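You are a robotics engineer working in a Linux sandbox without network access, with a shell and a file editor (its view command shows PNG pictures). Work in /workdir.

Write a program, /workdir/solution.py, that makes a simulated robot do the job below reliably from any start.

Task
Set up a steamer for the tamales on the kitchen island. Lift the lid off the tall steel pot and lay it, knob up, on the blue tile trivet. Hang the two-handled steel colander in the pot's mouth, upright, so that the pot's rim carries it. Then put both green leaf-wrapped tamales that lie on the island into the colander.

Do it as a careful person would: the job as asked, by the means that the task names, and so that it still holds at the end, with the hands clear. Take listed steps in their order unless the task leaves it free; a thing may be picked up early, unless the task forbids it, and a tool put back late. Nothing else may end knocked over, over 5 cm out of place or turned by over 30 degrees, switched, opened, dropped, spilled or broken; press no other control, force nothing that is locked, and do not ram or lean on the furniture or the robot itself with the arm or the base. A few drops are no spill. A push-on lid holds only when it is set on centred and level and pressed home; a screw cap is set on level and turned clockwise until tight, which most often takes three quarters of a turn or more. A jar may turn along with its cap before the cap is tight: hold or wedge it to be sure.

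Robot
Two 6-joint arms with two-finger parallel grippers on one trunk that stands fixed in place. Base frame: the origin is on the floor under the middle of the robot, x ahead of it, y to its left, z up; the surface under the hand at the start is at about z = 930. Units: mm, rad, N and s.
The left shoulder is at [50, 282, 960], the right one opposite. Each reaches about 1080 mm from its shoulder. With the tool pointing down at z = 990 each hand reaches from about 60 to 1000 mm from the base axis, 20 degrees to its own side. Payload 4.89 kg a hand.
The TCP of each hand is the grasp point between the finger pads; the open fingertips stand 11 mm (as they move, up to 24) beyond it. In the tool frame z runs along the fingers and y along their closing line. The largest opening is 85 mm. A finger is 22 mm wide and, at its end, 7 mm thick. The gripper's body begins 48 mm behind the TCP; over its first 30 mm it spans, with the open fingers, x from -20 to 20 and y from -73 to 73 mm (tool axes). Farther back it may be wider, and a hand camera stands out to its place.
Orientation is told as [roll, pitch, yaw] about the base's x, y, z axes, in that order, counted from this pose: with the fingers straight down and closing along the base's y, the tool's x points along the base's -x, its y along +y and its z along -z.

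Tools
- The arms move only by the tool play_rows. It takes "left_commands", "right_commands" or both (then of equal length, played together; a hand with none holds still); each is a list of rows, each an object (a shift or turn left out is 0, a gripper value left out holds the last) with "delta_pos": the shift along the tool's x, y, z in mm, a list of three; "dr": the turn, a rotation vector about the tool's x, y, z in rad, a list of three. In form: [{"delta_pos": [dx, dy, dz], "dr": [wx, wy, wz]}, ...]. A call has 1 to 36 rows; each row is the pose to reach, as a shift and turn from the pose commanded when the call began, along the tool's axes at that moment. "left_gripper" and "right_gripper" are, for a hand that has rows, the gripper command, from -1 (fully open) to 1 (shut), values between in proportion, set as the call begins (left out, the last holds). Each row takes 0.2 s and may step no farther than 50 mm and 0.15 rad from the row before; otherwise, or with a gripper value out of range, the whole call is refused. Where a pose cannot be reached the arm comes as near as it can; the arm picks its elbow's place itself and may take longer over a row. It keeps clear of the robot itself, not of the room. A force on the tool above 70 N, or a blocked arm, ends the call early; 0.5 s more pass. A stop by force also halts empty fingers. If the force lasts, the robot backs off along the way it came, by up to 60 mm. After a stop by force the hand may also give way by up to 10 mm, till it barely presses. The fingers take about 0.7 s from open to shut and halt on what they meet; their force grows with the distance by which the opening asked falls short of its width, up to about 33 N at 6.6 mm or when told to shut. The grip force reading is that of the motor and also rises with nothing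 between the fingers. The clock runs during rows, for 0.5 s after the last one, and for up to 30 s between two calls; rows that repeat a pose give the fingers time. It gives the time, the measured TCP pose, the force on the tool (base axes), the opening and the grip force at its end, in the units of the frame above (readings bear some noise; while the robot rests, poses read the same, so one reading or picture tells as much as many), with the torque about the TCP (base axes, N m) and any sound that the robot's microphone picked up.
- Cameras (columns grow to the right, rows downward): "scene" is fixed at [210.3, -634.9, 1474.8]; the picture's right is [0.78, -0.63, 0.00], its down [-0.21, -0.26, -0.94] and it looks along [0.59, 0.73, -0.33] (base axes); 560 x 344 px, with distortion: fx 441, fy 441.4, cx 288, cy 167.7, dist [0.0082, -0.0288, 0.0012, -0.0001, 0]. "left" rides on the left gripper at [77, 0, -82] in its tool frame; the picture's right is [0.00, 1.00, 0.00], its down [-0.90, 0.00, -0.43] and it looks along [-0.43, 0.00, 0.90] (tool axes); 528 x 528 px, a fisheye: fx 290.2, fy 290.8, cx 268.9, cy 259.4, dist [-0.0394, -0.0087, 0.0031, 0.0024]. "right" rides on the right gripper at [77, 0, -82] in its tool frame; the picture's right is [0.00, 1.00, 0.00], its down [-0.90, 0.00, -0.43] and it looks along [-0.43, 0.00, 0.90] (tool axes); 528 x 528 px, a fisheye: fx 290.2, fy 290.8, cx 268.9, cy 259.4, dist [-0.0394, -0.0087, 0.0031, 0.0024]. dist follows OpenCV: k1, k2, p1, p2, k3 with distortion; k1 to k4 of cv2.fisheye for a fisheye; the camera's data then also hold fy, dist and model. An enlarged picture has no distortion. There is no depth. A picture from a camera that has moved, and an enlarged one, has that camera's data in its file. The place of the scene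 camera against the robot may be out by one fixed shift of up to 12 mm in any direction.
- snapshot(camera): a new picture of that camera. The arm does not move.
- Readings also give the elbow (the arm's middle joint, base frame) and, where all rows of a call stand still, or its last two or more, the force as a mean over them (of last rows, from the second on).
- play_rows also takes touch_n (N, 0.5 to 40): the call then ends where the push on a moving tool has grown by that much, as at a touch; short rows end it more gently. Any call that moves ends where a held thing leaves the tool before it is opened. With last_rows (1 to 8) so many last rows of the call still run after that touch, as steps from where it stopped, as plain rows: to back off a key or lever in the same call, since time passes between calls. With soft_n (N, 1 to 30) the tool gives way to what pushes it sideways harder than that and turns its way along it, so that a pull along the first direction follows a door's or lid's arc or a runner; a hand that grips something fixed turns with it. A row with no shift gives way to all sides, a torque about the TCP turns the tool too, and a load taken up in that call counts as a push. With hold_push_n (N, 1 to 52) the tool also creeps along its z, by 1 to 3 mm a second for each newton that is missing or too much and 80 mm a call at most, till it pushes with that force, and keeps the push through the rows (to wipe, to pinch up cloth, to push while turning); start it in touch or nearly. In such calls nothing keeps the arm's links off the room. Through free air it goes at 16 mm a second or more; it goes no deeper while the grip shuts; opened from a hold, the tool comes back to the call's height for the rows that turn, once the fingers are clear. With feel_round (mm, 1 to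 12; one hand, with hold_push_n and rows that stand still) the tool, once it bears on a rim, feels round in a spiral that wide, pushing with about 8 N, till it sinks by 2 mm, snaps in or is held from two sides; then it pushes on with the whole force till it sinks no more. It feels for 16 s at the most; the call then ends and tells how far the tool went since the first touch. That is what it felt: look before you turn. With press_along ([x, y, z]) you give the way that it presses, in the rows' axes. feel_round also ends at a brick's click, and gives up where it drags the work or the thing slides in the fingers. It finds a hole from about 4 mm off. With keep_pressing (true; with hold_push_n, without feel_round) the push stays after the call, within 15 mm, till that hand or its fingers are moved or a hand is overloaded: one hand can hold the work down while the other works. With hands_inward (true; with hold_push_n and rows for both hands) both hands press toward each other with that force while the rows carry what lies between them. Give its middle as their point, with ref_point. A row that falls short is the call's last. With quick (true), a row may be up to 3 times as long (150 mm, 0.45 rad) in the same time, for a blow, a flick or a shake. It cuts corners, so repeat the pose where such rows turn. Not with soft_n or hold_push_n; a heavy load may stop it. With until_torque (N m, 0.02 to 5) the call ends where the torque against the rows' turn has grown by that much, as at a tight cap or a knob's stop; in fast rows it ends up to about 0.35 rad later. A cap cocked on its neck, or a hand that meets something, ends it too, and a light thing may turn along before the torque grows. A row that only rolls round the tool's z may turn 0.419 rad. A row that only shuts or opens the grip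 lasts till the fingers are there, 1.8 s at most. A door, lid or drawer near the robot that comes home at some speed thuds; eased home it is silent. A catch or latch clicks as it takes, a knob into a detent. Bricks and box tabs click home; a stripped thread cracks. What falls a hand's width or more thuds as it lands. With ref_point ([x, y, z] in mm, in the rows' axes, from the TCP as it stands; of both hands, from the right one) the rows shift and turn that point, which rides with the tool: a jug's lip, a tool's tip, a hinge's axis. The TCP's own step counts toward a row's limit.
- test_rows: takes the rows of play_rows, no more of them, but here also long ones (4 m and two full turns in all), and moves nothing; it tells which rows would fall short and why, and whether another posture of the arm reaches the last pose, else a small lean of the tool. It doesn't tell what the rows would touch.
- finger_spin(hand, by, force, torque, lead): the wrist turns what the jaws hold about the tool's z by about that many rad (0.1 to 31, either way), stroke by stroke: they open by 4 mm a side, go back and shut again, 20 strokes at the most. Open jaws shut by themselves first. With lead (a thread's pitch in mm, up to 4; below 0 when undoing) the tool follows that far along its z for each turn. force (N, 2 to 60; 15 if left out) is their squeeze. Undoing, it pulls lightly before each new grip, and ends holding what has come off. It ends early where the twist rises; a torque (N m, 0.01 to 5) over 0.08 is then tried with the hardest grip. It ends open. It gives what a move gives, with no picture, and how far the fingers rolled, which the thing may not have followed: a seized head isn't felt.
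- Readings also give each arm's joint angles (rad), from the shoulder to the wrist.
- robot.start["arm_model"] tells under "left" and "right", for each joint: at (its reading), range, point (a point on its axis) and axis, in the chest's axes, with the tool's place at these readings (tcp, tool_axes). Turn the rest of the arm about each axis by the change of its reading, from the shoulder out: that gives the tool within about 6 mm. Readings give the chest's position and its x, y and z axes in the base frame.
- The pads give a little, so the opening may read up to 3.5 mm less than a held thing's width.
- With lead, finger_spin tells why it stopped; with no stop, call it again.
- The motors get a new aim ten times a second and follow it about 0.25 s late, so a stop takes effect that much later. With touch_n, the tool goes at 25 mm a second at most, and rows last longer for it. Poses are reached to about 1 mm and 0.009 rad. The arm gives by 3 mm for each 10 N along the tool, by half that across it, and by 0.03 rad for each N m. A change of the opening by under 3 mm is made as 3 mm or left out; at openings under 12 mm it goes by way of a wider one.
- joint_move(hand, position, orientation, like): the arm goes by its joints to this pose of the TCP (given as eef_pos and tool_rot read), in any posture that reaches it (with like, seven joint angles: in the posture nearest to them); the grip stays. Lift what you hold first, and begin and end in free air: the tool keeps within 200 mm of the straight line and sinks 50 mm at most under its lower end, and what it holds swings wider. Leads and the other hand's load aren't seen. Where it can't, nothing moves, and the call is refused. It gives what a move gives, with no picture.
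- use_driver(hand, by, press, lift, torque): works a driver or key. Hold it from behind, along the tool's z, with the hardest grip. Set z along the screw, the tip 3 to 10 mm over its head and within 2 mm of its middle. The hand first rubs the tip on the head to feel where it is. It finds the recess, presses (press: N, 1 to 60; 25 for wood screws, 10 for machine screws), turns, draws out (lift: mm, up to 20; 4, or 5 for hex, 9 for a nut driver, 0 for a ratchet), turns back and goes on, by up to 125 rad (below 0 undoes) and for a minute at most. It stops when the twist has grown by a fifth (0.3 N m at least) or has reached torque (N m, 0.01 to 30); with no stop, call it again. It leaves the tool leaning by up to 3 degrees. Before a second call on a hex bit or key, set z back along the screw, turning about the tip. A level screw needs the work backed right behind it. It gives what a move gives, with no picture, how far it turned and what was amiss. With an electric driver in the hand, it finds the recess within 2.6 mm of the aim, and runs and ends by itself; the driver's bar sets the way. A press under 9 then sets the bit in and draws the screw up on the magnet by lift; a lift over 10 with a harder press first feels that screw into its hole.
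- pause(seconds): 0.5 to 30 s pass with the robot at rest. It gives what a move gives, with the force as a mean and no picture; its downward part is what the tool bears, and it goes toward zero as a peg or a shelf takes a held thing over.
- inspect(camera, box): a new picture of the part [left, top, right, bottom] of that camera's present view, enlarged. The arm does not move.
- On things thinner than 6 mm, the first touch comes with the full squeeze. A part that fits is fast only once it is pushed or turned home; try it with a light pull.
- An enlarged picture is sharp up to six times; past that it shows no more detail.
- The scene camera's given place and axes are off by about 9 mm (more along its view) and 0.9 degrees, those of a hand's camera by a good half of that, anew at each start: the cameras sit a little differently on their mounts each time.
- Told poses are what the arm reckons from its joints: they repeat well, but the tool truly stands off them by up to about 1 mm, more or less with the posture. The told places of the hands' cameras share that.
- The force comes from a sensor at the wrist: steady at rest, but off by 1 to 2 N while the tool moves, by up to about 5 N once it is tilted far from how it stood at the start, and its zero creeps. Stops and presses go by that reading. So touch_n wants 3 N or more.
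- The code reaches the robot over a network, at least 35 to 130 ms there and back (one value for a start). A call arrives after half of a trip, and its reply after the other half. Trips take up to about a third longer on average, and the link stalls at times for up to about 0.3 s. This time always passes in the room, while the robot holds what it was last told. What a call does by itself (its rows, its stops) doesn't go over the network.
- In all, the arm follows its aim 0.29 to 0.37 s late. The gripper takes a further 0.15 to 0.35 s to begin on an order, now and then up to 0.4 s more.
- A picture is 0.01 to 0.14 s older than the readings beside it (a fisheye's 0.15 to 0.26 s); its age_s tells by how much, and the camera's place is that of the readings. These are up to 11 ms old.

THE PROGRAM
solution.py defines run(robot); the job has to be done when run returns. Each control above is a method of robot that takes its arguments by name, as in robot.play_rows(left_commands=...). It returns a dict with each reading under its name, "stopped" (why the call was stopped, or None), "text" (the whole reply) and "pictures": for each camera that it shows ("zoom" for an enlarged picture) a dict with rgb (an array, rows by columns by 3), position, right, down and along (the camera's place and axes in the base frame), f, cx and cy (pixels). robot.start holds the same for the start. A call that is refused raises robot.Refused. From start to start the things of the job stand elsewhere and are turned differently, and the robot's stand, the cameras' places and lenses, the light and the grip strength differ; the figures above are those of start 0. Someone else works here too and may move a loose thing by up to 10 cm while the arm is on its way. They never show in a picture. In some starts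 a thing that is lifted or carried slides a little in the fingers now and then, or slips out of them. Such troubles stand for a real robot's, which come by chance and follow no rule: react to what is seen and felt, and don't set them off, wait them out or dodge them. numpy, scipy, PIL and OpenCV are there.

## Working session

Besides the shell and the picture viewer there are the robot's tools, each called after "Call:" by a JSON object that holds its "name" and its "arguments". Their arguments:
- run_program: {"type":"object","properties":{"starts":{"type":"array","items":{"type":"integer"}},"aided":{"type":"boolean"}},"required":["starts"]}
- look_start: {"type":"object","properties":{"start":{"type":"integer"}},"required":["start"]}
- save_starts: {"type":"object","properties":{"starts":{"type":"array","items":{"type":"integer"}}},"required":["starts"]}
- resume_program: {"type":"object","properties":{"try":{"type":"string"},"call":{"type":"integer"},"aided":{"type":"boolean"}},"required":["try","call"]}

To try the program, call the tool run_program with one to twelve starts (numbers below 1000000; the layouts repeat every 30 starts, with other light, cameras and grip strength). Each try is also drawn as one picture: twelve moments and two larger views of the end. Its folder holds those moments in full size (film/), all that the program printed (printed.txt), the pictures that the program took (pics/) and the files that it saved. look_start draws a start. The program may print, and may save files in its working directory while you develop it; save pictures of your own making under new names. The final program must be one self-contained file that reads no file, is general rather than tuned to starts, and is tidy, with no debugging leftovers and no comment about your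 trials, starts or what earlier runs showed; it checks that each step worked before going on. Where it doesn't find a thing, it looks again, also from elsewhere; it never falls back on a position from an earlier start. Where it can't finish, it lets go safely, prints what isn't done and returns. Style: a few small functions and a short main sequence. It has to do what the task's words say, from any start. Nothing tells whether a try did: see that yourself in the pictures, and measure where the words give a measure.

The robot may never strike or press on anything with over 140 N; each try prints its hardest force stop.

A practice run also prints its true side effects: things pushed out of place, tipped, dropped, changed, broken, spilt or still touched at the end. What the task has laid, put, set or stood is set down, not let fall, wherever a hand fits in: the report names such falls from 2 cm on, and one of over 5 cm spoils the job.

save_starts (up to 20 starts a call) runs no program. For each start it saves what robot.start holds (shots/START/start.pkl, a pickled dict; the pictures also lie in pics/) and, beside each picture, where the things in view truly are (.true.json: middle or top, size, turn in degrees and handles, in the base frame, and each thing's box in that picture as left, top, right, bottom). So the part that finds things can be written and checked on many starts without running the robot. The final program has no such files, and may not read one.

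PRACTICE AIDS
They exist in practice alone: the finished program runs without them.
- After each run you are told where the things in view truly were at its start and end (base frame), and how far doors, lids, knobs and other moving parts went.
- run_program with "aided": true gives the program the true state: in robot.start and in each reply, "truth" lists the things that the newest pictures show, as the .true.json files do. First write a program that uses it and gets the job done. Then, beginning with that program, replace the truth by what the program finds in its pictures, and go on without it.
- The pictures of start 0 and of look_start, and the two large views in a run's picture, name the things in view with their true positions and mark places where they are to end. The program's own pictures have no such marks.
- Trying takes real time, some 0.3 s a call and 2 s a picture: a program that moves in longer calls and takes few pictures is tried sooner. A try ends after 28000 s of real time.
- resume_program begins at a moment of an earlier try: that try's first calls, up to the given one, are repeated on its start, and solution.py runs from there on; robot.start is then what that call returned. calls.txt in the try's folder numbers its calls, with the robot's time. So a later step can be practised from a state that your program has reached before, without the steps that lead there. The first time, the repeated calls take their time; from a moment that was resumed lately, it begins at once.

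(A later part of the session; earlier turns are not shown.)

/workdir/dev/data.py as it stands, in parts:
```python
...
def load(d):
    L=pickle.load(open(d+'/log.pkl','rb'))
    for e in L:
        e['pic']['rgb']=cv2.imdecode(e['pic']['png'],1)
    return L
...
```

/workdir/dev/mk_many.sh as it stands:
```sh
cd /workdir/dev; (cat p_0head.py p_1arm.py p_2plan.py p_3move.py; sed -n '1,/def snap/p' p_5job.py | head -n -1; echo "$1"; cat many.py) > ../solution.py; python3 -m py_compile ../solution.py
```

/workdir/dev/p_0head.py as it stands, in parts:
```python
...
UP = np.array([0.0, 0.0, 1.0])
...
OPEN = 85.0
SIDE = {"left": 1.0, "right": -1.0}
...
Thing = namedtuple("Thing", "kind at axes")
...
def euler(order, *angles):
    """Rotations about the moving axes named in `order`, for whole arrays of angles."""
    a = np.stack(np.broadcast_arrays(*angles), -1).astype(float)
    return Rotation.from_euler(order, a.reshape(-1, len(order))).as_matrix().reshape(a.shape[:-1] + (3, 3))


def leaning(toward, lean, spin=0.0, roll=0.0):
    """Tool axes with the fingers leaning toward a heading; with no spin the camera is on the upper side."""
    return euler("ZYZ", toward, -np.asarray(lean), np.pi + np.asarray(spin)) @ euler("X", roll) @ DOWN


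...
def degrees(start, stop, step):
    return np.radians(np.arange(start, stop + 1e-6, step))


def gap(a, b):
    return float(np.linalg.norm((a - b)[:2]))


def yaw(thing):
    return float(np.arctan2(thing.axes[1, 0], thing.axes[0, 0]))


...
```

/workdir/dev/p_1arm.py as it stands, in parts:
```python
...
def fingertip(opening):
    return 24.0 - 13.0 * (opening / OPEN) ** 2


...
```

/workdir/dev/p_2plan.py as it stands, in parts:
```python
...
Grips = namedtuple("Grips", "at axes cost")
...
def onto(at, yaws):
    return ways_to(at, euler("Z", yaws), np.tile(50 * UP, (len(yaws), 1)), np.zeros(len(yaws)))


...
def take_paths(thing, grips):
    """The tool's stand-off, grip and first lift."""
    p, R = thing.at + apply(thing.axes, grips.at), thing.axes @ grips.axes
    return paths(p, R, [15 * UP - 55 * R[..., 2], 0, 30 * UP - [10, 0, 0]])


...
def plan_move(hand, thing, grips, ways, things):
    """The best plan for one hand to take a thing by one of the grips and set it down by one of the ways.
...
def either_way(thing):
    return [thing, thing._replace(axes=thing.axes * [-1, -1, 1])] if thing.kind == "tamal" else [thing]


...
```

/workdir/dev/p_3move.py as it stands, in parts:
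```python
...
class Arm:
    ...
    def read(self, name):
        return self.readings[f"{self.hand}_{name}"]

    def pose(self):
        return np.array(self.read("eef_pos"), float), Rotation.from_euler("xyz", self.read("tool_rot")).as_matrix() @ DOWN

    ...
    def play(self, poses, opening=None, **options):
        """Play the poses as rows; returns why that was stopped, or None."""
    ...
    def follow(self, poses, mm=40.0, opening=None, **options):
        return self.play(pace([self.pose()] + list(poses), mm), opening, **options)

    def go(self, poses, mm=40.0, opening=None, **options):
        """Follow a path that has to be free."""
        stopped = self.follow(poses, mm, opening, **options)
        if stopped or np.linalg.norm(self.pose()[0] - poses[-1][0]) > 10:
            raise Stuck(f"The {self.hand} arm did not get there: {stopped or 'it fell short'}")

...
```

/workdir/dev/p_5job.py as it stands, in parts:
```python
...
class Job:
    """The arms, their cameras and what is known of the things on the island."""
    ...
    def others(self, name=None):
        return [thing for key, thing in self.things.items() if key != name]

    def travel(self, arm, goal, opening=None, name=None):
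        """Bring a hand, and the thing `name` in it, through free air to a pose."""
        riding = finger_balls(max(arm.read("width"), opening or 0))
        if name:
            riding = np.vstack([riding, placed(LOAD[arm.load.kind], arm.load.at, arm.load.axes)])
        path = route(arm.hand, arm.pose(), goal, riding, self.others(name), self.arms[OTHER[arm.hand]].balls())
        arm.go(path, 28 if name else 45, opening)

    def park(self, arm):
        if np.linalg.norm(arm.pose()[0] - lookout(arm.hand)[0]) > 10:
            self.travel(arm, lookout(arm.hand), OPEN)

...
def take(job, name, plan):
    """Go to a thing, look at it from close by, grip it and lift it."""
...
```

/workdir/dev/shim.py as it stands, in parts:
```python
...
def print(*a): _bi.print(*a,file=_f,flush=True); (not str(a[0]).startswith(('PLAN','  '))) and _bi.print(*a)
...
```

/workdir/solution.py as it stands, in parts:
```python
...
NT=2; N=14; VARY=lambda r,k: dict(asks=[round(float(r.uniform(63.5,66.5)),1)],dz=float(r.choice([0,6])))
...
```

```bash
cd /workdir && cat > dev/manyshow.py <<'E'
import pickle,glob,sys,numpy as np
for d in sorted(sum((glob.glob('runs/'+p) for p in sys.argv[1:]),[])):
    f=glob.glob(d+'/**/many.pkl',recursive=True)
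    if not f: continue
    L=pickle.load(open(f[0],'rb'))
    for name in dict.fromkeys(x['name'] for x in L):
        S=[x for x in L if x['name']==name]; a=S[0]
        print(d[5:],a['hand'][0],f"free{a['free'][0]:.1f} L{a['lean']:.0f}",' '.join('>'.join(f"{q['ask']:.1f}:{q['w']:.1f}/{q['f']:.0f}" for q in x['seq'])+('^' if x['v'].get('dz') else '')+('!' if x['bad'] else '') for x in S))
E
python3 dev/manyshow.py '044*'; python3 -c "
import pickle,glob
L=pickle.load(open(glob.glob('runs/044_start33/**/many.pkl',recursive=True)[0],'rb'))
for x in L: print(x['seq'],x['truth'])" | cut -c1-600
```

```text
044_start33 l free63.2 L20 65.9:66.4/0!
044_start33 r free63.2 L20 64.8:64.8/0^!
044_start34 r free64.3 L20 65.1:66.9/5 63.7:64.3/0!
044_start34 r free64.0 L10 65.5:65.9/0!
044_start40 r free63.4 L20 65.3:66.7/6^ 63.7:65.7/10^ 63.9:65.7/10 66.3:67.7/4^ 64.4:66.3/8^ 66.3:67.7/5 66.0:67.7/4^ 64.0:66.3/8 64.3:66.3/9 65.9:67.3/5^ 65.5:66.7/6 65.2:66.7/6^ 65.9:66.7/7^ 64.4:66.3/8
044_start40 r free64.0 L26 65.1:69.3/23 64.9:68.3/18^ 64.2:68.3/20 63.6:67.3/20^ 65.2:68.0/12^ 65.1:67.7/11^ 64.6:67.3/10^ 65.8:68.0/10 66.3:68.0/6^ 65.2:67.7/8 66.3:67.7/5^ 65.8:67.3/7^ 63.8:66.0/11 65.6:66.7/8
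044_start43 l free63.2 L20 64.5:66.3/7^ 65.7:67.3/5 65.4:66.0/7 64.2:66.0/7^ 64.7:65.3/2^!
044_start43 r free63.2 L20 65.9:67.3/4^ 65.9:67.3/4 66.1:67.3/4 66.1:67.3/5^ 65.4:66.3/6^ 66.5:67.3/4 65.5:66.0/0^!
044_start44 r free64.4 L20 66.3:67.2/4 66.5:67.2/4^ 65.6:66.0/0^!
044_start47 l free63.2 L20 64.6:66.8/5^ 65.7:67.7/3^ 64.0:66.4/7 65.5:67.2/4^ 66.5:67.7/3!
044_start47 r free64.0 L20 65.6:67.2/4 64.0:66.0/7 65.5:67.2/4^ 65.7:67.2/4^ 64.6:66.8/6^ 66.1:67.7/4^ 65.3:66.8/5^ 64.5:66.0/7^ 65.4:67.2/4^ 64.2:66.0/7^ 64.3:66.4/6^ 66.3:67.7/4 64.9:66.8/5^ 64.5:66.4/7
044_start60 r free63.4 L20 64.5:66.9/6 66.5:67.8/3^ 63.8:66.9/7^ 66.4:67.8/3^ 65.3:67.2/6 65.3:67.5/5 63.6:66.6/8 65.9:67.5/5^ 65.1:67.2/5^ 64.6:66.9/6^ 65.1:67.2/5^ 66.1:67.8/4 65.5:67.5/5^ 63.6:66.6/7^
044_start60 r free63.4 L20 63.8:66.9/7 65.1:67.2/5 63.8:66.9/8 66.0:67.5/4 63.5:66.6/7^ 64.2:66.9/7^ 66.0:67.8/4 64.9:67.2/5^ 65.4:67.5/6^ 65.8:67.5/4^ 63.5:66.6/7^ 65.1:67.2/5 64.7:66.9/7 63.8:66.9/7^
044_start61 r free63.1 L20 64.4:66.4/7 63.7:65.7/9 64.7:65.2/0!
044_start61 r free64.0 L32 63.8:68.5/19 65.2:68.5/13 64.3:68.0/13 66.3:68.5/6^ 65.9:68.0/6^ 65.2:67.6/7^ 64.6:66.4/9^ 64.1:66.4/10 63.7:65.9/8^ 65.4:66.8/4 64.8:65.9/3!
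044_start62 r free63.4 L20 64.3:66.3/6 64.6:66.3/5 64.1:66.3/7 63.7:66.0/7^ 64.8:66.7/6 63.9:66.0/6 63.7:66.0/7^ 64.5:66.7/4 64.0:66.0/6^ 65.3:66.7/4^ 65.4:67.3/4^ 63.8:66.0/7^ 65.6:67.7/3 65.5:67.3/4^
044_start62 r free64.0 L14 65.5:67.7/4 64.5:66.3/5^ 64.2:66.3/5 64.7:66.0/6 63.9:66.0/6 63.7:66.0/6^ 64.8:66.3/6 65.4:67.3/4^ 64.0:66.3/6^ 63.7:66.0/6 65.5:67.3/4 63.8:66.0/7^ 64.6:66.7/4 66.4:67.7/3^
044_start63 l free63.2 L20 65.0:65.5/1^!
044_start63 r free63.2 L20 64.4:66.5/7 66.2:67.6/5 65.1:65.5/0^!
044_start64 r free64.4 L20 65.0:67.2/6^ 63.7:66.5/7 64.1:66.5/6 64.6:67.2/5^ 64.4:66.8/5 66.5:67.5/3 65.1:67.2/5^ 65.5:67.5/4 65.3:67.2/5^ 63.6:66.1/8^ 64.4:66.5/6^ 66.4:67.5/4^ 65.4:67.2/5^ 64.6:66.8/5
044_start65 l free63.2 L20 65.2:66.8/5 64.6:66.8/5 66.4:67.6/4 65.2:66.8/4^ 66.1:67.6/3^ 63.7:66.4/6^ 65.9:67.2/4 63.7:66.4/6^ 66.2:67.2/4^ 65.1:66.8/5^ 65.8:67.6/4^ 66.0:67.6/4 65.8:67.6/4 65.6:67.2/4^!
044_start65 r free64.0 L20 65.9:67.2/4 64.7:66.8/6^ 64.0:66.4/6^ 66.2:67.2/4^ 65.9:67.6/4^ 64.1:66.4/7 65.0:66.8/6^ 64.3:66.4/6^ 64.5:66.8/5^ 64.6:66.8/5^ 66.0:67.6/4 64.1:66.4/7 66.5:67.6/3!
[{'ask': 65.9, 'w0': 66.4, 'f0': 0.0, 'w': 66.4, 'f': 0.0, 'dt': 2.099999999999998, 's': 'stopped in row 1 (left hand): the held thing left the tool; the commanded pose is now the measured one', 'F': [-0.9, 1.2, -0.7]}] {'name': 'leaf-wrapped tamal', 'centre': [474.0, -198.0, 944.0], 'size': [130.0, 70.0, 28.0], 'yaw': -166.0, 'tilt': 0, 'foot_top_z': [930.0, 958.0]}
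[{'ask': 64.8, 'w0': 64.5, 'f0': 0.1, 'w': 64.8, 'f': 0.3, 'dt': 2.0, 's': 'stopped in row 1 (right hand): the held thing left the tool; the commanded pose is now the measured one', 'F': [0.5, -0.1, -0.2]}] {'name': 'leaf-wrapped tamal', 'centre': [808.0, -156.0, 944.0], 'size': [130.0, 70.0, 28.0], 'yaw': -87.0, 'tilt': 0, 'foot_top_z': [930.0, 958.0]}
```

```bash
cd /workdir && python3 - <<'E'
import pickle,glob,numpy as np
A=[]
for d in sorted(glob.glob('runs/044*')):
    for x in pickle.load(open(glob.glob(d+'/**/many.pkl',recursive=True)[0],'rb')):
        q=x['seq'][0]; A.append((d[14:],x,q))
        if x['bad']: print(d[14:],x['hand'][0],q['ask'],q['w0'],q['f0'],q['w'],q['f'],round(q['dt'],1),bool(q['s']),q['F'])
for s in dict.fromkeys(a[0] for a in A):
    print(s,'dt',' '.join(f"{q['dt']:.1f}" for t,x,q in A if t==s and not x['bad'])[:70], '| dw',np.round(np.mean([q['w0']-q['w'] for t,x,q in A if t==s and not x['bad']] or [0]),2))
for t,x,q in A:
    if x['lean']>25 and x['k']<3: print(t,round(x['lean']),round(x['skew']),round(x['roll']),q['F'],x['truth']['yaw'],x['truth']['tilt'])
E
```

```text
33 l 65.9 66.4 0.0 66.4 0.0 2.1 True [-0.9, 1.2, -0.7]
33 r 64.8 64.5 0.1 64.8 0.3 2.0 True [0.5, -0.1, -0.2]
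34 r 63.7 64.0 0.0 64.3 0.2 2.2 True [-0.4, -0.3, 0.6]
34 r 65.5 65.9 0.1 65.9 0.5 1.9 True [-0.2, -0.5, -0.6]
43 l 64.7 73.4 1.5 65.3 2.0 2.3 True [0.2, -0.6, 0.2]
43 r 65.5 66.0 0.0 66.0 0.1 2.1 True [-0.4, -0.6, -0.2]
44 r 65.6 66.0 0.0 66.0 0.1 2.1 True [0.5, 1.3, 0.7]
47 l 66.5 67.7 3.9 67.7 2.9 1.9 True [-0.4, -0.4, -0.3]
61 r 64.7 60.8 19.0 65.2 0.2 1.5 False [0.2, 0.6, 0.1]
61 r 64.8 67.6 0.8 65.9 3.2 2.2 True [0.9, 0.6, -0.7]
63 l 65.0 65.5 0.2 65.5 0.6 2.1 True [-0.9, 0.1, 0.5]
63 r 65.1 61.2 22.2 65.5 0.0 1.4 False [0.8, 0.2, -0.9]
65 l 65.6 70.0 2.5 67.2 4.5 2.2 True [1.4, 0.3, 0.3]
65 r 66.5 68.0 2.7 67.6 2.7 2.3 True [0.6, 1.0, -0.1]
33 dt  | dw 0.0
34 dt 1.4 | dw 0.0
40 dt 1.2 1.7 1.3 1.3 1.3 1.3 1.3 1.5 1.5 1.5 2.3 1.5 1.3 1.5 1.9 2.1 2.1 1. | dw -0.03
43 dt 1.5 1.5 1.5 1.5 1.3 1.3 1.2 1.2 1.4 1.2 | dw 0.03
44 dt 1.3 1.3 | dw 0.0
47 dt 1.4 1.2 1.2 1.3 1.2 1.3 1.2 1.5 1.4 1.3 1.4 1.3 1.2 1.3 1.4 1.3 1.4 1. | dw -0.03
60 dt 1.5 1.5 1.9 1.3 1.7 1.3 2.2 1.4 1.9 2.0 2.0 1.3 2.3 1.9 2.1 2.0 1.9 1. | dw -0.01
61 dt 1.2 1.9 2.3 2.1 2.0 1.5 1.5 1.5 1.5 2.2 2.2 1.3 | dw -0.01
62 dt 1.3 1.3 2.0 2.1 1.5 2.2 2.5 1.5 2.0 1.7 1.5 1.9 1.3 1.3 1.2 1.5 1.3 1. | dw -0.01
63 dt 1.3 1.3 | dw 0.0
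64 dt 1.5 1.4 1.3 1.5 1.4 1.3 1.4 1.3 1.3 2.1 1.4 1.5 1.3 1.4 | dw 0.0
65 dt 1.5 1.5 1.5 1.5 1.5 1.3 1.3 1.3 1.5 1.3 1.3 1.3 1.3 1.3 1.5 1.5 1.3 1. | dw -0.02
40 26 -8 0 [1.6, -0.5, 2.7] -1.0 0
40 26 -8 0 [0.8, -0.6, 3.0] -2.0 0
40 26 -8 0 [1.7, -0.7, 2.7] -2.0 0
61 32 8 0 [0.4, 0.1, 2.5] -175.0 0
61 32 8 0 [1.1, 0.8, 2.0] -176.0 0
61 32 8 0 [-0.4, 0.7, 2.2] -177.0 0
```

```bash
cd /workdir && python3 - <<'E'
import pickle,glob,numpy as np
for d in sorted(glob.glob('runs/044*')):
    L=pickle.load(open(glob.glob(d+'/**/many.pkl',recursive=True)[0],'rb'))
    if len(L)<8: continue
    for h in dict.fromkeys(x['name'] for x in L):
        S=sorted([x for x in L if x['name']==h],key=lambda x:x['seq'][0]['ask'])
        print(d[14:],S[0]['hand'][0],' '.join(f"{q['ask']-60:.1f}:{q['w']-q['ask']:.1f}:{q['dt']:.1f}"+('!' if x['bad'] else '') for x in S for q in x['seq']))
E
cat dev/filmtest.py | tail -20
```

```text
40 r 3.7:2.0:1.7 3.9:1.8:1.3 4.0:2.3:1.5 4.3:2.0:1.5 4.4:1.9:1.3 4.4:1.9:1.5 5.2:1.5:1.5 5.3:1.4:1.2 5.5:1.2:2.3 5.9:1.4:1.5 5.9:0.8:1.3 6.0:1.7:1.3 6.3:1.4:1.3 6.3:1.4:1.3
40 r 3.6:3.7:1.9 3.8:2.2:1.9 4.2:4.1:2.1 4.6:2.7:2.1 4.9:3.4:2.1 5.1:4.2:1.9 5.1:2.6:2.1 5.2:2.8:2.1 5.2:2.5:1.4 5.6:1.1:1.5 5.8:2.2:1.5 5.8:1.5:1.6 6.3:1.7:1.3 6.3:1.4:1.2
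43 l 4.2:1.8:1.5 4.5:1.8:1.5 4.7:0.6:2.3! 5.4:0.6:1.5 5.7:1.6:1.5
43 r 5.4:0.9:1.4 5.5:0.5:2.1! 5.9:1.4:1.3 5.9:1.4:1.3 6.1:1.2:1.2 6.1:1.2:1.2 6.5:0.8:1.2
47 l 4.0:2.4:1.2 4.6:2.2:1.4 5.5:1.7:1.3 5.7:2.0:1.2 6.5:1.2:1.9!
47 r 4.0:2.0:1.3 4.2:1.8:1.3 4.3:2.1:1.4 4.5:1.5:1.3 4.5:1.9:1.5 4.6:2.2:1.4 4.9:1.9:1.4 5.3:1.5:1.4 5.4:1.8:1.2 5.5:1.7:1.2 5.6:1.6:1.2 5.7:1.5:1.5 6.1:1.6:1.3 6.3:1.4:1.3
60 r 3.6:3.0:2.2 3.6:3.0:1.9 3.8:3.1:1.9 4.5:2.4:1.5 4.6:2.3:2.0 5.1:2.1:1.9 5.1:2.1:2.0 5.3:1.9:1.7 5.3:2.2:1.3 5.5:2.0:2.3 5.9:1.6:1.4 6.1:1.7:1.3 6.4:1.4:1.3 6.5:1.3:1.5
60 r 3.5:3.1:2.2 3.5:3.1:2.3 3.8:3.1:2.1 3.8:3.1:1.9 3.8:3.1:2.1 4.2:2.7:2.1 4.7:2.2:2.0 4.9:2.3:2.1 5.1:2.1:2.0 5.1:2.1:2.2 5.4:2.1:1.3 5.8:1.7:1.3 6.0:1.5:1.5 6.0:1.8:1.3
61 r 3.7:2.0:1.9 4.4:2.0:1.2 4.7:0.5:1.5!
61 r 3.7:2.2:2.2 3.8:4.7:2.3 4.1:2.3:2.2 4.3:3.7:2.0 4.6:1.8:1.5 4.8:1.1:2.2! 5.2:3.3:2.1 5.2:2.4:1.5 5.4:1.4:1.3 5.9:2.1:1.5 6.3:2.2:1.5
62 r 3.7:2.3:2.1 3.7:2.3:2.5 3.8:2.2:1.9 3.9:2.1:2.2 4.0:2.0:2.0 4.1:2.2:2.0 4.3:2.0:1.3 4.5:2.2:1.5 4.6:1.7:1.3 4.8:1.9:1.5 5.3:1.4:1.7 5.4:1.9:1.5 5.5:1.8:1.3 5.6:2.1:1.3
62 r 3.7:2.3:2.2 3.7:2.3:2.2 3.8:2.2:2.0 3.9:2.1:1.9 4.0:2.3:1.3 4.2:2.1:1.3 4.5:1.8:1.5 4.6:2.1:1.3 4.7:1.3:1.3 4.8:1.5:2.1 5.4:1.9:1.3 5.5:2.2:1.2 5.5:1.8:1.2 6.4:1.3:1.3
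64 r 3.6:2.5:2.1 3.7:2.8:1.4 4.1:2.4:1.3 4.4:2.4:1.4 4.4:2.1:1.4 4.6:2.6:1.5 4.6:2.2:1.4 5.0:2.2:1.5 5.1:2.1:1.4 5.3:1.9:1.3 5.4:1.8:1.3 5.5:2.0:1.3 6.4:1.1:1.5 6.5:1.0:1.3
65 l 3.7:2.7:1.3 3.7:2.7:1.3 4.6:2.2:1.5 5.1:1.7:1.3 5.2:1.6:1.5 5.2:1.6:1.5 5.6:1.6:2.2! 5.8:1.8:1.3 5.8:1.8:1.3 5.9:1.3:1.3 6.0:1.6:1.3 6.1:1.5:1.5 6.2:1.0:1.5 6.4:1.2:1.5
65 r 4.0:2.4:1.5 4.1:2.3:1.5 4.1:2.3:1.5 4.3:2.1:1.3 4.5:2.3:1.3 4.6:2.2:1.5 4.7:2.1:1.5 5.0:1.8:1.3 5.9:1.3:1.3 5.9:1.7:1.3 6.0:1.6:1.3 6.2:1.0:1.3 6.5:1.1:2.3!
import time, numpy as np, cv2, pickle
def run(robot):
    h=HAND; o='right' if h=='left' else 'left'
    out=[]
    for k,ask in enumerate(ASKS):
        first=robot.snapshot(camera=h)['pictures'][h]['rgb']
        t0=robot.pause(seconds=.5)['clock']
        r=robot.play_rows(**{h+'_commands':[{"delta_pos":[0,0,0]}],o+'_commands':[{"delta_pos":[0,0,20*(-1)**(k+1)]}],h+'_gripper':1-2*ask/85})
        print(ask,round(r['clock']-t0,1),r[h+'_width'],r[h+'_finger_force'],r['stopped'],end=' ')
        ims=[first]+[robot.snapshot(camera=h)['pictures'][h]['rgb'] for k in range(N)]
        r=robot.pause(seconds=.5); print(round(r['clock']-t0,1),r[h+'_width'],r[h+'_finger_force'],r['stopped'])
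        ims.append(robot.snapshot(camera=h)['pictures'][h]['rgb'])
        out.append((ask,r[h+'_width'],ims))
        robot.play_rows(**{h+'_commands':[{"delta_pos":[0,0,0]}],h+'_gripper':-1})
    pickle.dump(out,open('frames.pkl','wb'))
```

```bash
cd /workdir
cat > dev/many.py <<'E'
import pickle, os
def truth_things(T):
    W={}
    for n,t in enumerate(T):
        k={'stock pot':('pot',86),'stock pot lid':('lid',21),'colander':('colander',62.5),'tile trivet':('trivet',4),'leaf-wrapped tamal':('tamal',0),'block of cheese':('block',0)}.get(t['name'])
        if k: W[k[0]+str(n)]=Thing(k[0],np.array(t['centre'],float)+k[1]*UP,euler('Z',np.radians(t.get('yaw',0))))
    return W
def flat(lean,skew=0.0):
    lean=np.atleast_1d(lean); axes=euler('Z',skew+0*lean)@leaning(0,lean)
    high=fingertip(66)*np.cos(lean)+11*np.abs(np.sin(lean))-11
    back=np.minimum(high/np.cos(lean),10)[:,None]*axes[...,2]*[1,1,0]
    return Grips(high[:,None]*UP-back,axes,0*lean)
def run(robot):
    job=Job(robot); job.things=truth_things(robot.start['truth']); LOG=[]
    for arm in job.arms.values(): job.park(arm)
    T=robot.snapshot(camera='scene')['truth']; job.things=truth_things(T)
    rng=np.random.default_rng(int.from_bytes(os.urandom(4),'little'))
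    def now(arm,th):
        t=min((t for t in truth_things(arm.readings['truth']).values() if t.kind=='tamal'),key=lambda t:gap(t.at,th.at),default=th)
        return t if t.axes[:,0]@th.axes[:,0]>0 else either_way(t)[1]
    for name in sorted((k for k in job.things if 'tamal' in k),key=lambda k:job.things[k].at[0])[:NT]:
      for again in range(2):
        th=job.things[name]; L=degrees(2,56,6); G=flat(L); G=G._replace(cost=10*np.abs(L-rng.choice(LEANS)*np.pi/180))
        plan=max((plan_move(h,e,G,onto(th.at,yaw(e)+np.array([0.0])),job.others(name)) for h in SIDE for e in either_way(th)),key=lambda p:p.score)
        if not plan.put: break
        arm=job.arms[plan.hand]; th=plan.thing
        try: job.travel(arm,plan.take[0],OPEN)
        except Stuck as e: break
        if gap(now(arm,th).at,th.at)>5: job.things[name]=now(arm,th); job.park(arm); continue
        lean=np.arccos(-plan.take[1][1][2,2]); ext=22/np.cos(lean)+25*np.tan(lean)
        def rd(s): return dict(w=arm.read('width'),f=arm.read('finger_force'),s=s,t=arm.readings['clock'])
        try:
          for k in range(N+1):
            v=VARY(rng,k) if k<N else dict(delta=0,off=0,ask=67.6); t=now(arm,th)
            if gap(t.at,th.at)>25: break
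            v['skew']=np.arctan(v['delta']/ext)*(-1)**k
            p,R=(x[0] for x in take_paths(t,flat(lean,v['skew']))); p,R=p[1]+v['off']*R[1][:,1],R[1]
            arm.go([(p,R)],12); seq=[rd(None)]
            seq.append(rd(arm.play([arm.pose()],v['ask']))); seq.append(rd(arm.play([arm.pose()])))
            v['turned']=np.degrees(yaw(now(arm,th))-yaw(t))*(-1)**k
            bad=bool(seq[1]['s']) or abs(seq[1]['w']-seq[2]['w'])>1.5 or (seq[2]['f']<2.5 and k<N)
            if not bad and k<N and k%3==0:
                s=arm.follow([(p+15*UP,R),(p+25*UP,R),(p+15*UP,R),(p+25*UP,R)],6); seq.append(rd(s)); v['up']=now(arm,th).at[2]-944
                arm.follow([(p,R)],6); bad=bool(s)
            LOG.append(dict(name=name,hand=plan.hand,k=k,lean=np.degrees(lean),v=v,seq=seq,bad=bad))
            arm.play([arm.pose()],OPEN)
          arm.go([plan.take[0]],25); job.park(arm)
        except Stuck as e: print(e); pickle.dump(LOG,open('many.pkl','wb')); return
        break
    pickle.dump(LOG,open('many.pkl','wb'))
E
cat > dev/manyshow.py <<'E'
import pickle,glob,sys,numpy as np
for d in sorted(sum((glob.glob('runs/'+p) for p in sys.argv[1:]),[])):
    f=glob.glob(d+'/**/many.pkl',recursive=True)
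    if not f: continue
    L=pickle.load(open(f[0],'rb'))
    for name in dict.fromkeys(x['name'] for x in L):
        S=[x for x in L if x['name']==name]; a=S[0]
        print(d[14:],a['hand'][0],f"L{a['lean']:.0f}",' '.join(f"[d{x['v']['delta']:.0f} {x['v']['ask']-60:.1f} e{x['seq'][2]['w']-x['v']['ask']:.1f}/{x['seq'][2]['f']:.0f}"+(f">{x['seq'][3]['w']-x['v']['ask']:.1f}" if len(x['seq'])>3 else '')+('!' if x['bad'] else '')+']' for x in S))
E
bash dev/mk_many.sh "NT=2; N=9; LEANS=[8,20,32,44]; VARY=lambda r,k: dict(ask=float(r.choice([64,65])),delta=float(r.choice([4,5,6])),off=float(r.uniform(-2,2)))"
```

```text
(no output)
```

Call:
{"name": "run_program", "arguments": {"starts": [33,34,44,63,43,61,60], "aided": true}}

```text
start 33: the program ran to its end; ended at 170 s after 97 calls; force stops 0; side effects: tamal broken; tamal broken; picture: runs/045_start33/film.png
truly, at the start (base frame, mm): stock pot lid middle [889.0, 80.0, 1123.0], turned 86.0 degrees; tile trivet middle [889.0, 361.0, 934.0], turned -23.0 degrees; colander middle [487.0, 78.0, 992.0], turned -70.0 degrees; stock pot middle [889.0, 80.0, 1016.0], turned 86.0 degrees; leaf-wrapped tamal middle [473.0, -198.0, 944.0], turned -166.0 degrees; leaf-wrapped tamal middle [808.0, -157.0, 944.0], turned -87.0 degrees
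truly, at the end (base frame, mm): stock pot lid middle [889.0, 80.0, 1123.0], turned 86.0 degrees; tile trivet middle [889.0, 361.0, 934.0], turned -23.0 degrees; colander middle [487.0, 78.0, 992.0], turned -70.0 degrees; stock pot middle [889.0, 80.0, 1016.0], turned 86.0 degrees; leaf-wrapped tamal middle [475.0, -198.0, 944.0], turned -159.0 degrees; leaf-wrapped tamal middle [806.0, -163.0, 944.0], turned -83.0 degrees

start 34: the program ran to its end; ended at 91 s after 52 calls; force stops 0; side effects: none; picture: runs/045_start34/film.png
truly, at the start (base frame, mm): stock pot lid middle [916.0, 86.0, 1123.0], turned 172.0 degrees; tile trivet middle [937.0, 350.0, 934.0], turned -111.0 degrees; colander middle [573.0, 45.0, 992.0], turned 176.0 degrees; stock pot middle [916.0, 86.0, 1016.0], turned 172.0 degrees; leaf-wrapped tamal middle [493.0, -282.0, 944.0], turned 56.0 degrees; leaf-wrapped tamal middle [936.0, -262.0, 944.0], turned 1.0 degrees
truly, at the end (base frame, mm): stock pot lid middle [916.0, 86.0, 1123.0], turned 172.0 degrees; tile trivet middle [937.0, 350.0, 934.0], turned -111.0 degrees; colander middle [573.0, 45.0, 992.0], turned 176.0 degrees; stock pot middle [916.0, 86.0, 1016.0], turned 172.0 degrees; leaf-wrapped tamal middle [504.0, -278.0, 944.0], turned 59.0 degrees; leaf-wrapped tamal middle [936.0, -262.0, 944.0], turned 1.0 degrees

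start 44: the program ran to its end; ended at 38 s after 9 calls; force stops 0; side effects: none; picture: runs/045_start44/film.png
truly, at the start (base frame, mm): stock pot lid middle [906.0, 41.0, 1123.0], turned 175.0 degrees; tile trivet middle [827.0, 385.0, 934.0], turned 51.0 degrees; colander middle [511.0, 20.0, 992.0], turned 90.0 degrees; stock pot middle [906.0, 41.0, 1016.0], turned 175.0 degrees; leaf-wrapped tamal middle [646.0, -232.0, 944.0], turned 139.0 degrees; leaf-wrapped tamal middle [1018.0, -167.0, 944.0], turned -57.0 degrees
truly, at the end (base frame, mm): stock pot lid middle [906.0, 41.0, 1123.0], turned 175.0 degrees; tile trivet middle [827.0, 385.0, 934.0], turned 51.0 degrees; colander middle [511.0, 20.0, 992.0], turned 90.0 degrees; stock pot middle [906.0, 41.0, 1016.0], turned 175.0 degrees; leaf-wrapped tamal middle [734.0, -266.0, 944.0], turned 139.0 degrees; leaf-wrapped tamal middle [1018.0, -167.0, 944.0], turned -57.0 degrees

start 63: the program ran to its end; ended at 171 s after 99 calls; force stops 0; side effects: tamal broken; picture: runs/045_start63/film.png
truly, at the start (base frame, mm): stock pot lid middle [889.0, 80.0, 1123.0], turned 86.0 degrees; tile trivet middle [889.0, 361.0, 934.0], turned -23.0 degrees; colander middle [487.0, 78.0, 992.0], turned -70.0 degrees; stock pot middle [889.0, 80.0, 1016.0], turned 86.0 degrees; leaf-wrapped tamal middle [473.0, -198.0, 944.0], turned -166.0 degrees; leaf-wrapped tamal middle [808.0, -157.0, 944.0], turned -87.0 degrees
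truly, at the end (base frame, mm): stock pot lid middle [889.0, 80.0, 1123.0], turned 86.0 degrees; tile trivet middle [889.0, 361.0, 934.0], turned -23.0 degrees; colander middle [487.0, 78.0, 992.0], turned -70.0 degrees; stock pot middle [889.0, 80.0, 1016.0], turned 86.0 degrees; leaf-wrapped tamal middle [472.0, -210.0, 944.0], turned -160.0 degrees; leaf-wrapped tamal middle [807.0, -151.0, 944.0], turned -81.0 degrees

start 43: the program ran to its end; ended at 188 s after 105 calls; force stops 0; side effects: none; picture: runs/045_start43/film.png
truly, at the start (base frame, mm): stock pot lid middle [850.0, 158.0, 1123.0], turned 178.0 degrees; tile trivet middle [837.0, 445.0, 934.0], turned 133.0 degrees; colander middle [513.0, 209.0, 992.0], turned 90.0 degrees; stock pot middle [850.0, 158.0, 1016.0], turned 178.0 degrees; leaf-wrapped tamal middle [552.0, -155.0, 944.0], turned 2.0 degrees; leaf-wrapped tamal middle [740.0, -188.0, 944.0], turned 12.0 degrees
truly, at the end (base frame, mm): stock pot lid middle [850.0, 158.0, 1123.0], turned 178.0 degrees; tile trivet middle [837.0, 445.0, 934.0], turned 133.0 degrees; colander middle [513.0, 209.0, 992.0], turned 90.0 degrees; stock pot middle [850.0, 158.0, 1016.0], turned 178.0 degrees; leaf-wrapped tamal middle [563.0, -149.0, 944.0], turned 9.0 degrees; leaf-wrapped tamal middle [750.0, -184.0, 944.0], turned 18.0 degrees

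start 61: the program ran to its end; ended at 98 s after 53 calls; force stops 0; side effects: none; picture: runs/045_start61/film.png
truly, at the start (base frame, mm): stock pot lid middle [909.0, 67.0, 1123.0], turned -100.0 degrees; tile trivet middle [803.0, 373.0, 934.0], turned 147.0 degrees; colander middle [551.0, 80.0, 992.0], turned 84.0 degrees; stock pot middle [909.0, 67.0, 1016.0], turned -100.0 degrees; leaf-wrapped tamal middle [768.0, -266.0, 944.0], turned 102.0 degrees; leaf-wrapped tamal middle [1014.0, -179.0, 944.0], turned -174.0 degrees
truly, at the end (base frame, mm): stock pot lid middle [909.0, 67.0, 1123.0], turned -100.0 degrees; tile trivet middle [803.0, 373.0, 934.0], turned 147.0 degrees; colander middle [551.0, 80.0, 992.0], turned 84.0 degrees; stock pot middle [909.0, 67.0, 1016.0], turned -100.0 degrees; leaf-wrapped tamal middle [770.0, -274.0, 944.0], turned 104.0 degrees; leaf-wrapped tamal middle [1014.0, -179.0, 944.0], turned -174.0 degrees

start 60: the program ran to its end; ended at 174 s after 101 calls; force stops 0; side effects: none; picture: runs/045_start60/film.png
truly, at the start (base frame, mm): stock pot lid middle [935.0, 117.0, 1123.0], turned 151.0 degrees; tile trivet middle [959.0, 465.0, 934.0], turned -104.0 degrees; colander middle [567.0, 242.0, 992.0], turned -93.0 degrees; stock pot middle [935.0, 117.0, 1016.0], turned 151.0 degrees; leaf-wrapped tamal middle [688.0, -66.0, 944.0], turned -102.0 degrees; leaf-wrapped tamal middle [963.0, -205.0, 944.0], turned 55.0 degrees
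truly, at the end (base frame, mm): stock pot lid middle [935.0, 117.0, 1123.0], turned 151.0 degrees; tile trivet middle [959.0, 465.0, 934.0], turned -104.0 degrees; colander middle [567.0, 242.0, 992.0], turned -93.0 degrees; stock pot middle [935.0, 117.0, 1016.0], turned 151.0 degrees; leaf-wrapped tamal middle [693.0, -63.0, 944.0], turned -95.0 degrees; leaf-wrapped tamal middle [966.0, -203.0, 944.0], turned 62.0 degrees
```

```bash
cd /workdir && python3 dev/manyshow.py '045*'
```

```text
33 l L32 [d5 4.0 e0.8/2!] [d4 5.0 e-0.2/3] [d4 4.0 e0.0/5] [d4 4.0 e-0.8/6>-0.8] [d4 5.0 e0.6/3] [d4 4.0 e-0.3/0!] [d6 5.0 e0.1/0!] [d4 4.0 e-1.1/2!] [d6 5.0 e0.1/1!] [d0 7.6 e0.4/0]
33 r L8 [d5 4.0 e1.9/14>2.4] [d6 5.0 e1.7/10] [d4 4.0 e1.9/11] [d5 4.0 e1.9/10>1.9] [d4 5.0 e0.9/3!] [d4 5.0 e0.9/6] [d5 5.0 e0.6/0!] [d5 5.0 e-0.2/4] [d5 5.0 e-0.2/3] [d0 7.6 e-0.4/0]
34 r L32 [d6 5.0 e3.5/19>2.5] [d4 4.0 e3.2/16] [d5 5.0 e2.8/16] [d6 4.0 e3.8/20>3.2] [d5 5.0 e2.8/16] [d6 4.0 e3.5/22] [d4 5.0 e2.2/12>1.9] [d4 5.0 e2.5/12] [d6 5.0 e3.5/19] [d0 7.6 e0.2/2]
43 l L44 [d6 5.0 e3.0/10>2.3] [d5 4.0 e3.3/14] [d4 4.0 e3.3/14] [d4 4.0 e3.3/14>2.6] [d4 4.0 e3.7/12] [d5 5.0 e3.0/11] [d6 5.0 e3.3/12>1.6] [d4 5.0 e2.3/9] [d4 4.0 e3.3/11] [d0 7.6 e0.1/3]
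43 l L44 [d6 5.0 e3.0/11>1.6] [d6 5.0 e3.0/11] [d5 5.0 e2.7/10] [d6 4.0 e3.3/14>2.6] [d6 5.0 e3.3/12] [d6 4.0 e4.0/14] [d5 4.0 e2.6/13>2.6] [d4 4.0 e3.3/11] [d6 4.0 e4.0/14] [d0 7.6 e-1.0/4]
60 r L20 [d6 4.0 e4.5/10>3.8] [d5 4.0 e4.8/11] [d4 5.0 e3.8/10] [d5 5.0 e4.1/11>3.5] [d4 4.0 e3.5/10] [d4 4.0 e4.5/11] [d6 5.0 e4.1/10>3.5] [d5 5.0 e3.8/9] [d5 4.0 e3.5/10] [d0 7.6 e0.9/2]
60 r L32 [d6 5.0 e2.5/8>2.5] [d6 4.0 e3.2/9] [d6 5.0 e3.5/9] [d5 4.0 e3.2/8>2.9] [d4 5.0 e2.5/7] [d4 5.0 e2.8/8] [d5 5.0 e3.5/8>2.8] [d4 5.0 e2.8/8] [d5 4.0 e3.2/8] [d0 7.6 e1.2/2]
61 r L44 [d6 4.0 e3.6/18>3.6] [d6 4.0 e4.0/16] [d5 5.0 e3.5/12] [d5 5.0 e3.0/15>3.0] [d5 5.0 e3.0/11] [d6 5.0 e3.0/15] [d5 4.0 e4.0/16>3.6] [d6 5.0 e3.5/14] [d5 5.0 e3.0/11] [d0 7.6 e0.4/3]
63 l L8 [d5 4.0 e3.2/17>3.2] [d4 5.0 e2.6/11] [d6 4.0 e2.7/17] [d6 5.0 e2.6/14>2.6] [d4 4.0 e2.7/14] [d4 5.0 e2.6/14] [d5 4.0 e2.7/18>2.7] [d6 5.0 e2.6/16] [d6 4.0 e2.7/14] [d0 7.6 e0.0/1]
63 r L44 [d5 5.0 e1.0/4>1.0] [d5 5.0 e0.5/0!] [d4 4.0 e-0.1/4] [d4 5.0 e0.5/2!] [d4 5.0 e-0.1/3] [d6 4.0 e0.4/4] [d6 4.0 e0.9/1!] [d6 5.0 e1.0/2!] [d6 4.0 e-0.3/4] [d0 7.6 e0.7/0]
```

```bash
cd /workdir && ls dev; find runs -name frames.pkl; python3 - <<'E'
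import pickle,glob,numpy as np
for d in sorted(glob.glob('runs/045*')):
    L=pickle.load(open(glob.glob(d+'/**/many.pkl',recursive=True)[0],'rb'))
    for name in dict.fromkeys(x['name'] for x in L):
        S=[x for x in L if x['name']==name]
        print(d[14:],' '.join(f"{x['seq'][1]['t']-x['seq'][0]['t']:.1f}/{x['v']['turned']:.0f}"+('!' if x['bad'] else '') for x in S), '| first', S[0]['seq'][1]['w'],S[0]['seq'][1]['f'],S[0]['seq'][2]['w'],S[0]['seq'][2]['f'],round(S[0]['v']['off'],1))
E
```

```text
aided.py
cal.pkl
data.py
e1.py
e2.py
e3.py
e4.py
e5.py
events.py
filmtest.py
geom.py
grips.py
griptest.py
kin.py
lib.py
many.py
manyshow.py
mk_many.sh
mot.py
offline.py
p_0head.py
p_1arm.py
p_2plan.py
p_3move.py
p_4see.py
p_5job.py
plantest.py
r0.pkl
r1.pkl
shim.py
skewtest.py
slide.py
strength.py
t14.py
t45.py
t7.py
v0.py
v1.py
v10.py
v11.py
v12.py
v13.py
v2.py
v3.py
v4.py
v5.py
v6.py
v7.py
v7s.py
v8.py
v9.py
vh.py
runs/030_start33/frames.pkl
runs/040_start33/frames.pkl
runs/031_start33/frames.pkl
33 2.7/6! 1.3/3 1.5/4 1.6/4 1.3/4 1.9/5! 1.7/7! 1.6/4! 1.5/4! 1.3/-0 | first 65.1 18.8 64.8 1.6 0.7
33 1.5/5 2.2/7 2.2/3 2.5/6 2.4/4! 1.7/3 2.1/6! 1.4/4 1.7/4 1.4/-0 | first 65.9 14.2 65.9 14.1 -0.7
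34 2.2/2 2.1/1 2.4/1 2.2/2 2.2/1 2.1/1 2.2/1 2.4/1 2.1/1 1.3/-0 | first 68.8 19.5 68.5 19.2 0.1
43 2.1/3 2.1/2 1.9/1 2.0/1 1.4/2 1.4/2 2.0/3 1.9/2 1.3/2 1.4/-0 | first 68.0 10.7 68.0 10.0 0.8
43 1.9/3 1.8/4 2.2/3 2.1/3 1.5/2 1.3/2 2.2/3 1.5/1 1.9/2 1.3/-0 | first 68.0 10.4 68.0 10.7 0.3
60 2.1/6 2.0/3 2.1/2 2.0/3 2.2/4 2.1/3 2.0/6 1.9/4 2.1/5 1.3/-0 | first 68.5 10.4 68.5 10.5 -0.8
60 2.0/6 2.5/7 2.0/5 2.1/5 2.1/4 2.0/3 2.1/4 2.1/3 2.4/5 1.3/-0 | first 67.5 7.5 67.5 7.9 -1.6
61 2.1/2 2.0/2 2.1/1 2.1/1 1.9/2 2.1/2 2.1/1 1.9/2 2.1/1 1.3/-0 | first 67.6 18.0 67.6 18.5 -1.9
63 1.5/3 2.2/3 2.2/6 2.1/6 2.2/3 1.3/2 1.9/4 1.9/5 2.6/6 1.3/-0 | first 67.2 21.0 67.2 17.0 0.6
63 1.3/5 1.9/5! 1.5/3 1.4/2! 1.4/3 1.5/5 1.9/6! 1.3/4! 1.3/5 1.3/-0 | first 66.5 12.1 66.0 3.5 0.8
```

```bash
cd /workdir && python3 - <<'E'
import pickle,numpy as np,cv2
O=pickle.load(open('runs/040_start33/frames.pkl','rb'))
print([(a,w,len(i)) for a,w,i in O])
ims=O[0][2]
cv2.imwrite('/tmp/f.png',np.hstack([ims[0],ims[-1]])[...,::-1])
E
for r in 030 031 040; do cat runs/${r}_start33/printed.txt; done
```

```text
67 1.6 66.7 4.2 None 4.1 66.7 4.7 None
63.5 1.6 65.6 8.5 None 4.0 65.6 8.6 None
63.5 1.6 58.1 17.5 None 2.7 63.2 0.6 None
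63.5 1.7 63.2 0.5 None 2.7 63.2 0.2 None
63.5 1.6 63.2 0.5 None 2.7 63.2 0.2 None
63.5 1.6 63.2 0.7 None 2.7 63.2 0.1 None
63.5 1.7 63.2 0.1 None 2.7 63.2 0.1 None
63.5 1.6 63.2 0.4 None 2.7 63.2 0.4 None
63.5 1.6 63.2 0.2 None 2.7 63.2 0.0 None
63.5 1.6 63.2 0.5 None 2.7 63.2 0.1 None
63.5 1.6 63.2 0.2 None 2.7 63.2 0.5 None
63.5 1.6 63.2 0.7 None 2.6 63.2 0.4 None
63.5 1.6 63.2 0.3 None 2.6 63.2 0.3 None
63.5 1.6 63.2 0.1 None 2.7 63.2 0.1 None
1.6 58.9 18.9 None 3.7 63.7 0.3 None [0.234, 0.238, 0.231]
1.6 63.7 0.4 None 3.7 63.7 0.8 None [0.229, 0.232, 0.225]Traceback (most recent call last):
  File "<stdin>", line 3, in <module>
ValueError: not enough values to unpack (expected 3, got 2)
```

View /tmp/f.png

```text
The path /tmp/f.png does not exist. Please provide a valid path.
```

```bash
cd /workdir && python3 - <<'E'
import pickle,numpy as np,cv2
for r in ('030','031','040'):
    O=pickle.load(open(f'runs/{r}_start33/frames.pkl','rb'))
    print(r,[(type(o[0]),len(o[-1])) for o in O][:3])
O=pickle.load(open('runs/040_start33/frames.pkl','rb'))
ims=O[0][-1]; print(type(ims[0]),getattr(ims[0],'shape',None))
cv2.imwrite('/tmp/f.png',np.hstack([ims[0],ims[-1]])[...,::-1])
E
```

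```text
030 [(<class 'int'>, 22), (<class 'float'>, 22)]
031 [(<class 'float'>, 2), (<class 'float'>, 2), (<class 'float'>, 2)]
040 [(<class 'float'>, 18), (<class 'float'>, 18)]
<class 'numpy.ndarray'> (528, 528, 3)
```

View /tmp/f.png

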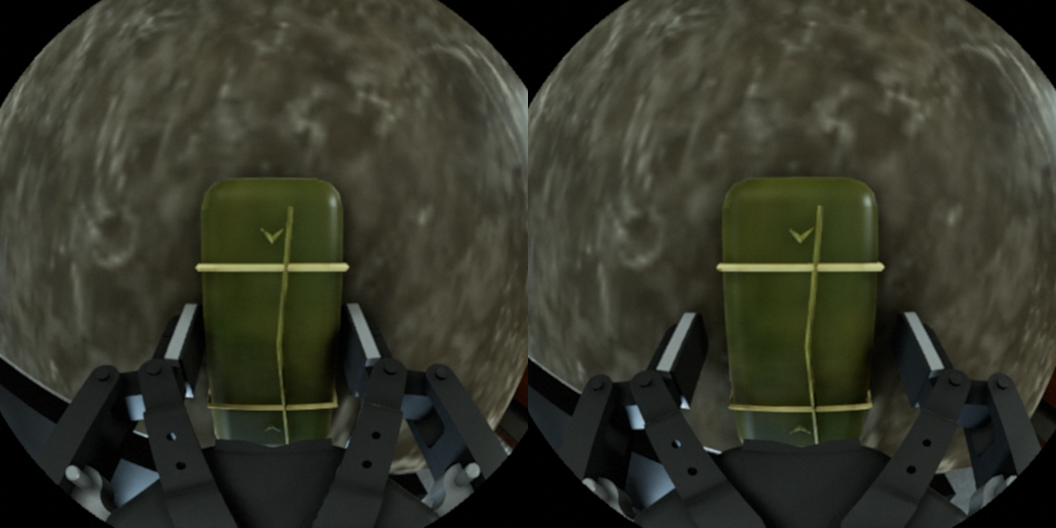

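```bash
cd /workdir && cat > dev/frames.py <<'E'
import pickle,numpy as np,cv2,sys
def meas(im):
    g=im.astype(np.float32)
    row=g[328:333].mean(0); grey=row.min(-1)
    def pk(a,b):
        s=grey[a:b]; m=np.clip(s-0.6*s.max(),0,None); return a+(m*np.arange(len(s))).sum()/m.sum()
    gap=pk(335,400)-pk(140,215)
    r=g[225:245].mean(0); gr=np.log((r[:,1]+5)/(r[:,2]+5)); t=np.clip((gr-0.35)/0.3,0,1)[180:370].sum()
    return gap,t
if __name__=='__main__':
  for d in sys.argv[1:]:
    for o in pickle.load(open(d+'/frames.pkl','rb')):
        M=np.array([meas(i) for i in o[-1]])
        print(o[:-1]); print('  gap',M[:,0].round(1).tolist()); print('  tam',M[:,1].round(1).tolist())
E
python3 dev/frames.py runs/030_start33 runs/040_start33; cat runs/040_start33/calls.txt | tail -45 | head -24 | cut -c1-110
```

```text
(67, 66.7)
  gap [236.0, 193.6, 193.6, 193.6, 193.6, 193.5, 193.6, 193.6, 193.5, 193.6, 193.6, 193.6, 193.6, 193.6, 193.5, 193.5, 193.5, 193.6, 193.5, 193.5, 193.5, 193.6]
  tam [159.0, 155.5, 155.5, 155.4, 156.0, 155.3, 154.8, 155.8, 155.4, 155.6, 155.6, 155.1, 155.2, 155.9, 155.0, 155.8, 155.3, 155.8, 155.2, 155.4, 155.1, 155.5]
(63.5, 65.6)
  gap [237.7, 189.8, 189.7, 189.8, 189.7, 189.7, 189.8, 189.7, 189.8, 189.8, 189.7, 189.7, 189.8, 189.8, 189.7, 189.7, 189.7, 189.7, 189.7, 189.7, 189.7, 189.8]
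  tam [160.4, 148.8, 148.7, 148.6, 148.9, 148.2, 148.4, 148.3, 148.1, 148.1, 148.9, 148.3, 148.7, 148.5, 148.5, 148.3, 148.2, 148.3, 148.3, 148.6, 148.7, 148.4]
(63.7,)
  gap [181.9, 176.6, 174.1, 172.8, 172.4, 182.2, 196.6, 195.5, 193.8, 184.9, 185.6, 185.4, 185.4, 185.4, 185.4, 185.4, 185.6, 237.6]
  tam [136.2, 137.2, 140.1, 138.2, 138.7, 141.6, 142.6, 143.4, 145.4, 145.7, 145.5, 145.9, 148.1, 146.5, 148.5, 148.6, 148.5, 148.4]
(63.7,)
  gap [185.4, 185.4, 185.4, 185.4, 185.5, 185.4, 185.4, 185.3, 185.4, 185.4, 185.4, 185.4, 185.4, 185.4, 185.4, 185.4, 185.4, 237.6]
  tam [147.6, 146.9, 147.1, 148.1, 147.9, 147.0, 147.8, 147.3, 146.7, 147.9, 147.1, 147.7, 148.0, 147.5, 147.1, 148.1, 147.8, 147.3]
76 148.4 s pause
77 150.0 s play_rows
78 150.1 s snapshot
79 150.1 s snapshot
80 150.2 s snapshot
81 150.3 s snapshot
82 150.3 s snapshot
83 150.4 s snapshot
84 150.5 s snapshot
85 150.5 s snapshot
86 150.6 s snapshot
87 150.7 s snapshot
88 150.7 s snapshot
89 150.8 s snapshot
90 150.8 s snapshot
91 150.9 s snapshot
92 151.0 s snapshot
93 151.1 s snapshot
94 152.1 s pause
95 152.2 s snapshot
96 154.3 s play_rows
97 154.4 s snapshot
98 155.5 s play_rows
99 156.6 s pause
```

```bash
cd /workdir && python3 - <<'E'
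import pickle,glob,numpy as np
for d in sorted(glob.glob('runs/045*')):
    L=pickle.load(open(glob.glob(d+'/**/many.pkl',recursive=True)[0],'rb'))
    print(d[14:],' '.join(f"{x['seq'][2]['w']-x['v']['ask']:.1f}/{x['seq'][2]['f']:.0f}>{x['seq'][3]['w']-x['v']['ask']:.1f}/{x['seq'][3]['f']:.0f}(z{x['v']['up']:.0f})" for x in L if len(x['seq'])>3))
E
```

```text
33 -0.8/6>-0.8/6(z23) 1.9/14>2.4/10(z22) 1.9/10>1.9/9(z24)
34 3.5/19>2.5/16(z23) 3.8/20>3.2/17(z23) 2.2/12>1.9/8(z24)
43 3.0/10>2.3/7(z23) 3.3/14>2.6/12(z23) 3.3/12>1.6/6(z22) 3.0/11>1.6/6(z22) 3.3/14>2.6/12(z22) 2.6/13>2.6/11(z23)
44 
60 4.5/10>3.8/10(z22) 4.1/11>3.5/9(z22) 4.1/10>3.5/9(z22) 2.5/8>2.5/7(z22) 3.2/8>2.9/7(z23) 3.5/8>2.8/7(z22)
61 3.6/18>3.6/15(z23) 3.0/15>3.0/15(z24) 4.0/16>3.6/16(z22)
63 3.2/17>3.2/16(z23) 2.6/14>2.6/12(z24) 2.7/18>2.7/16(z21) 1.0/4>1.0/3(z25)
```

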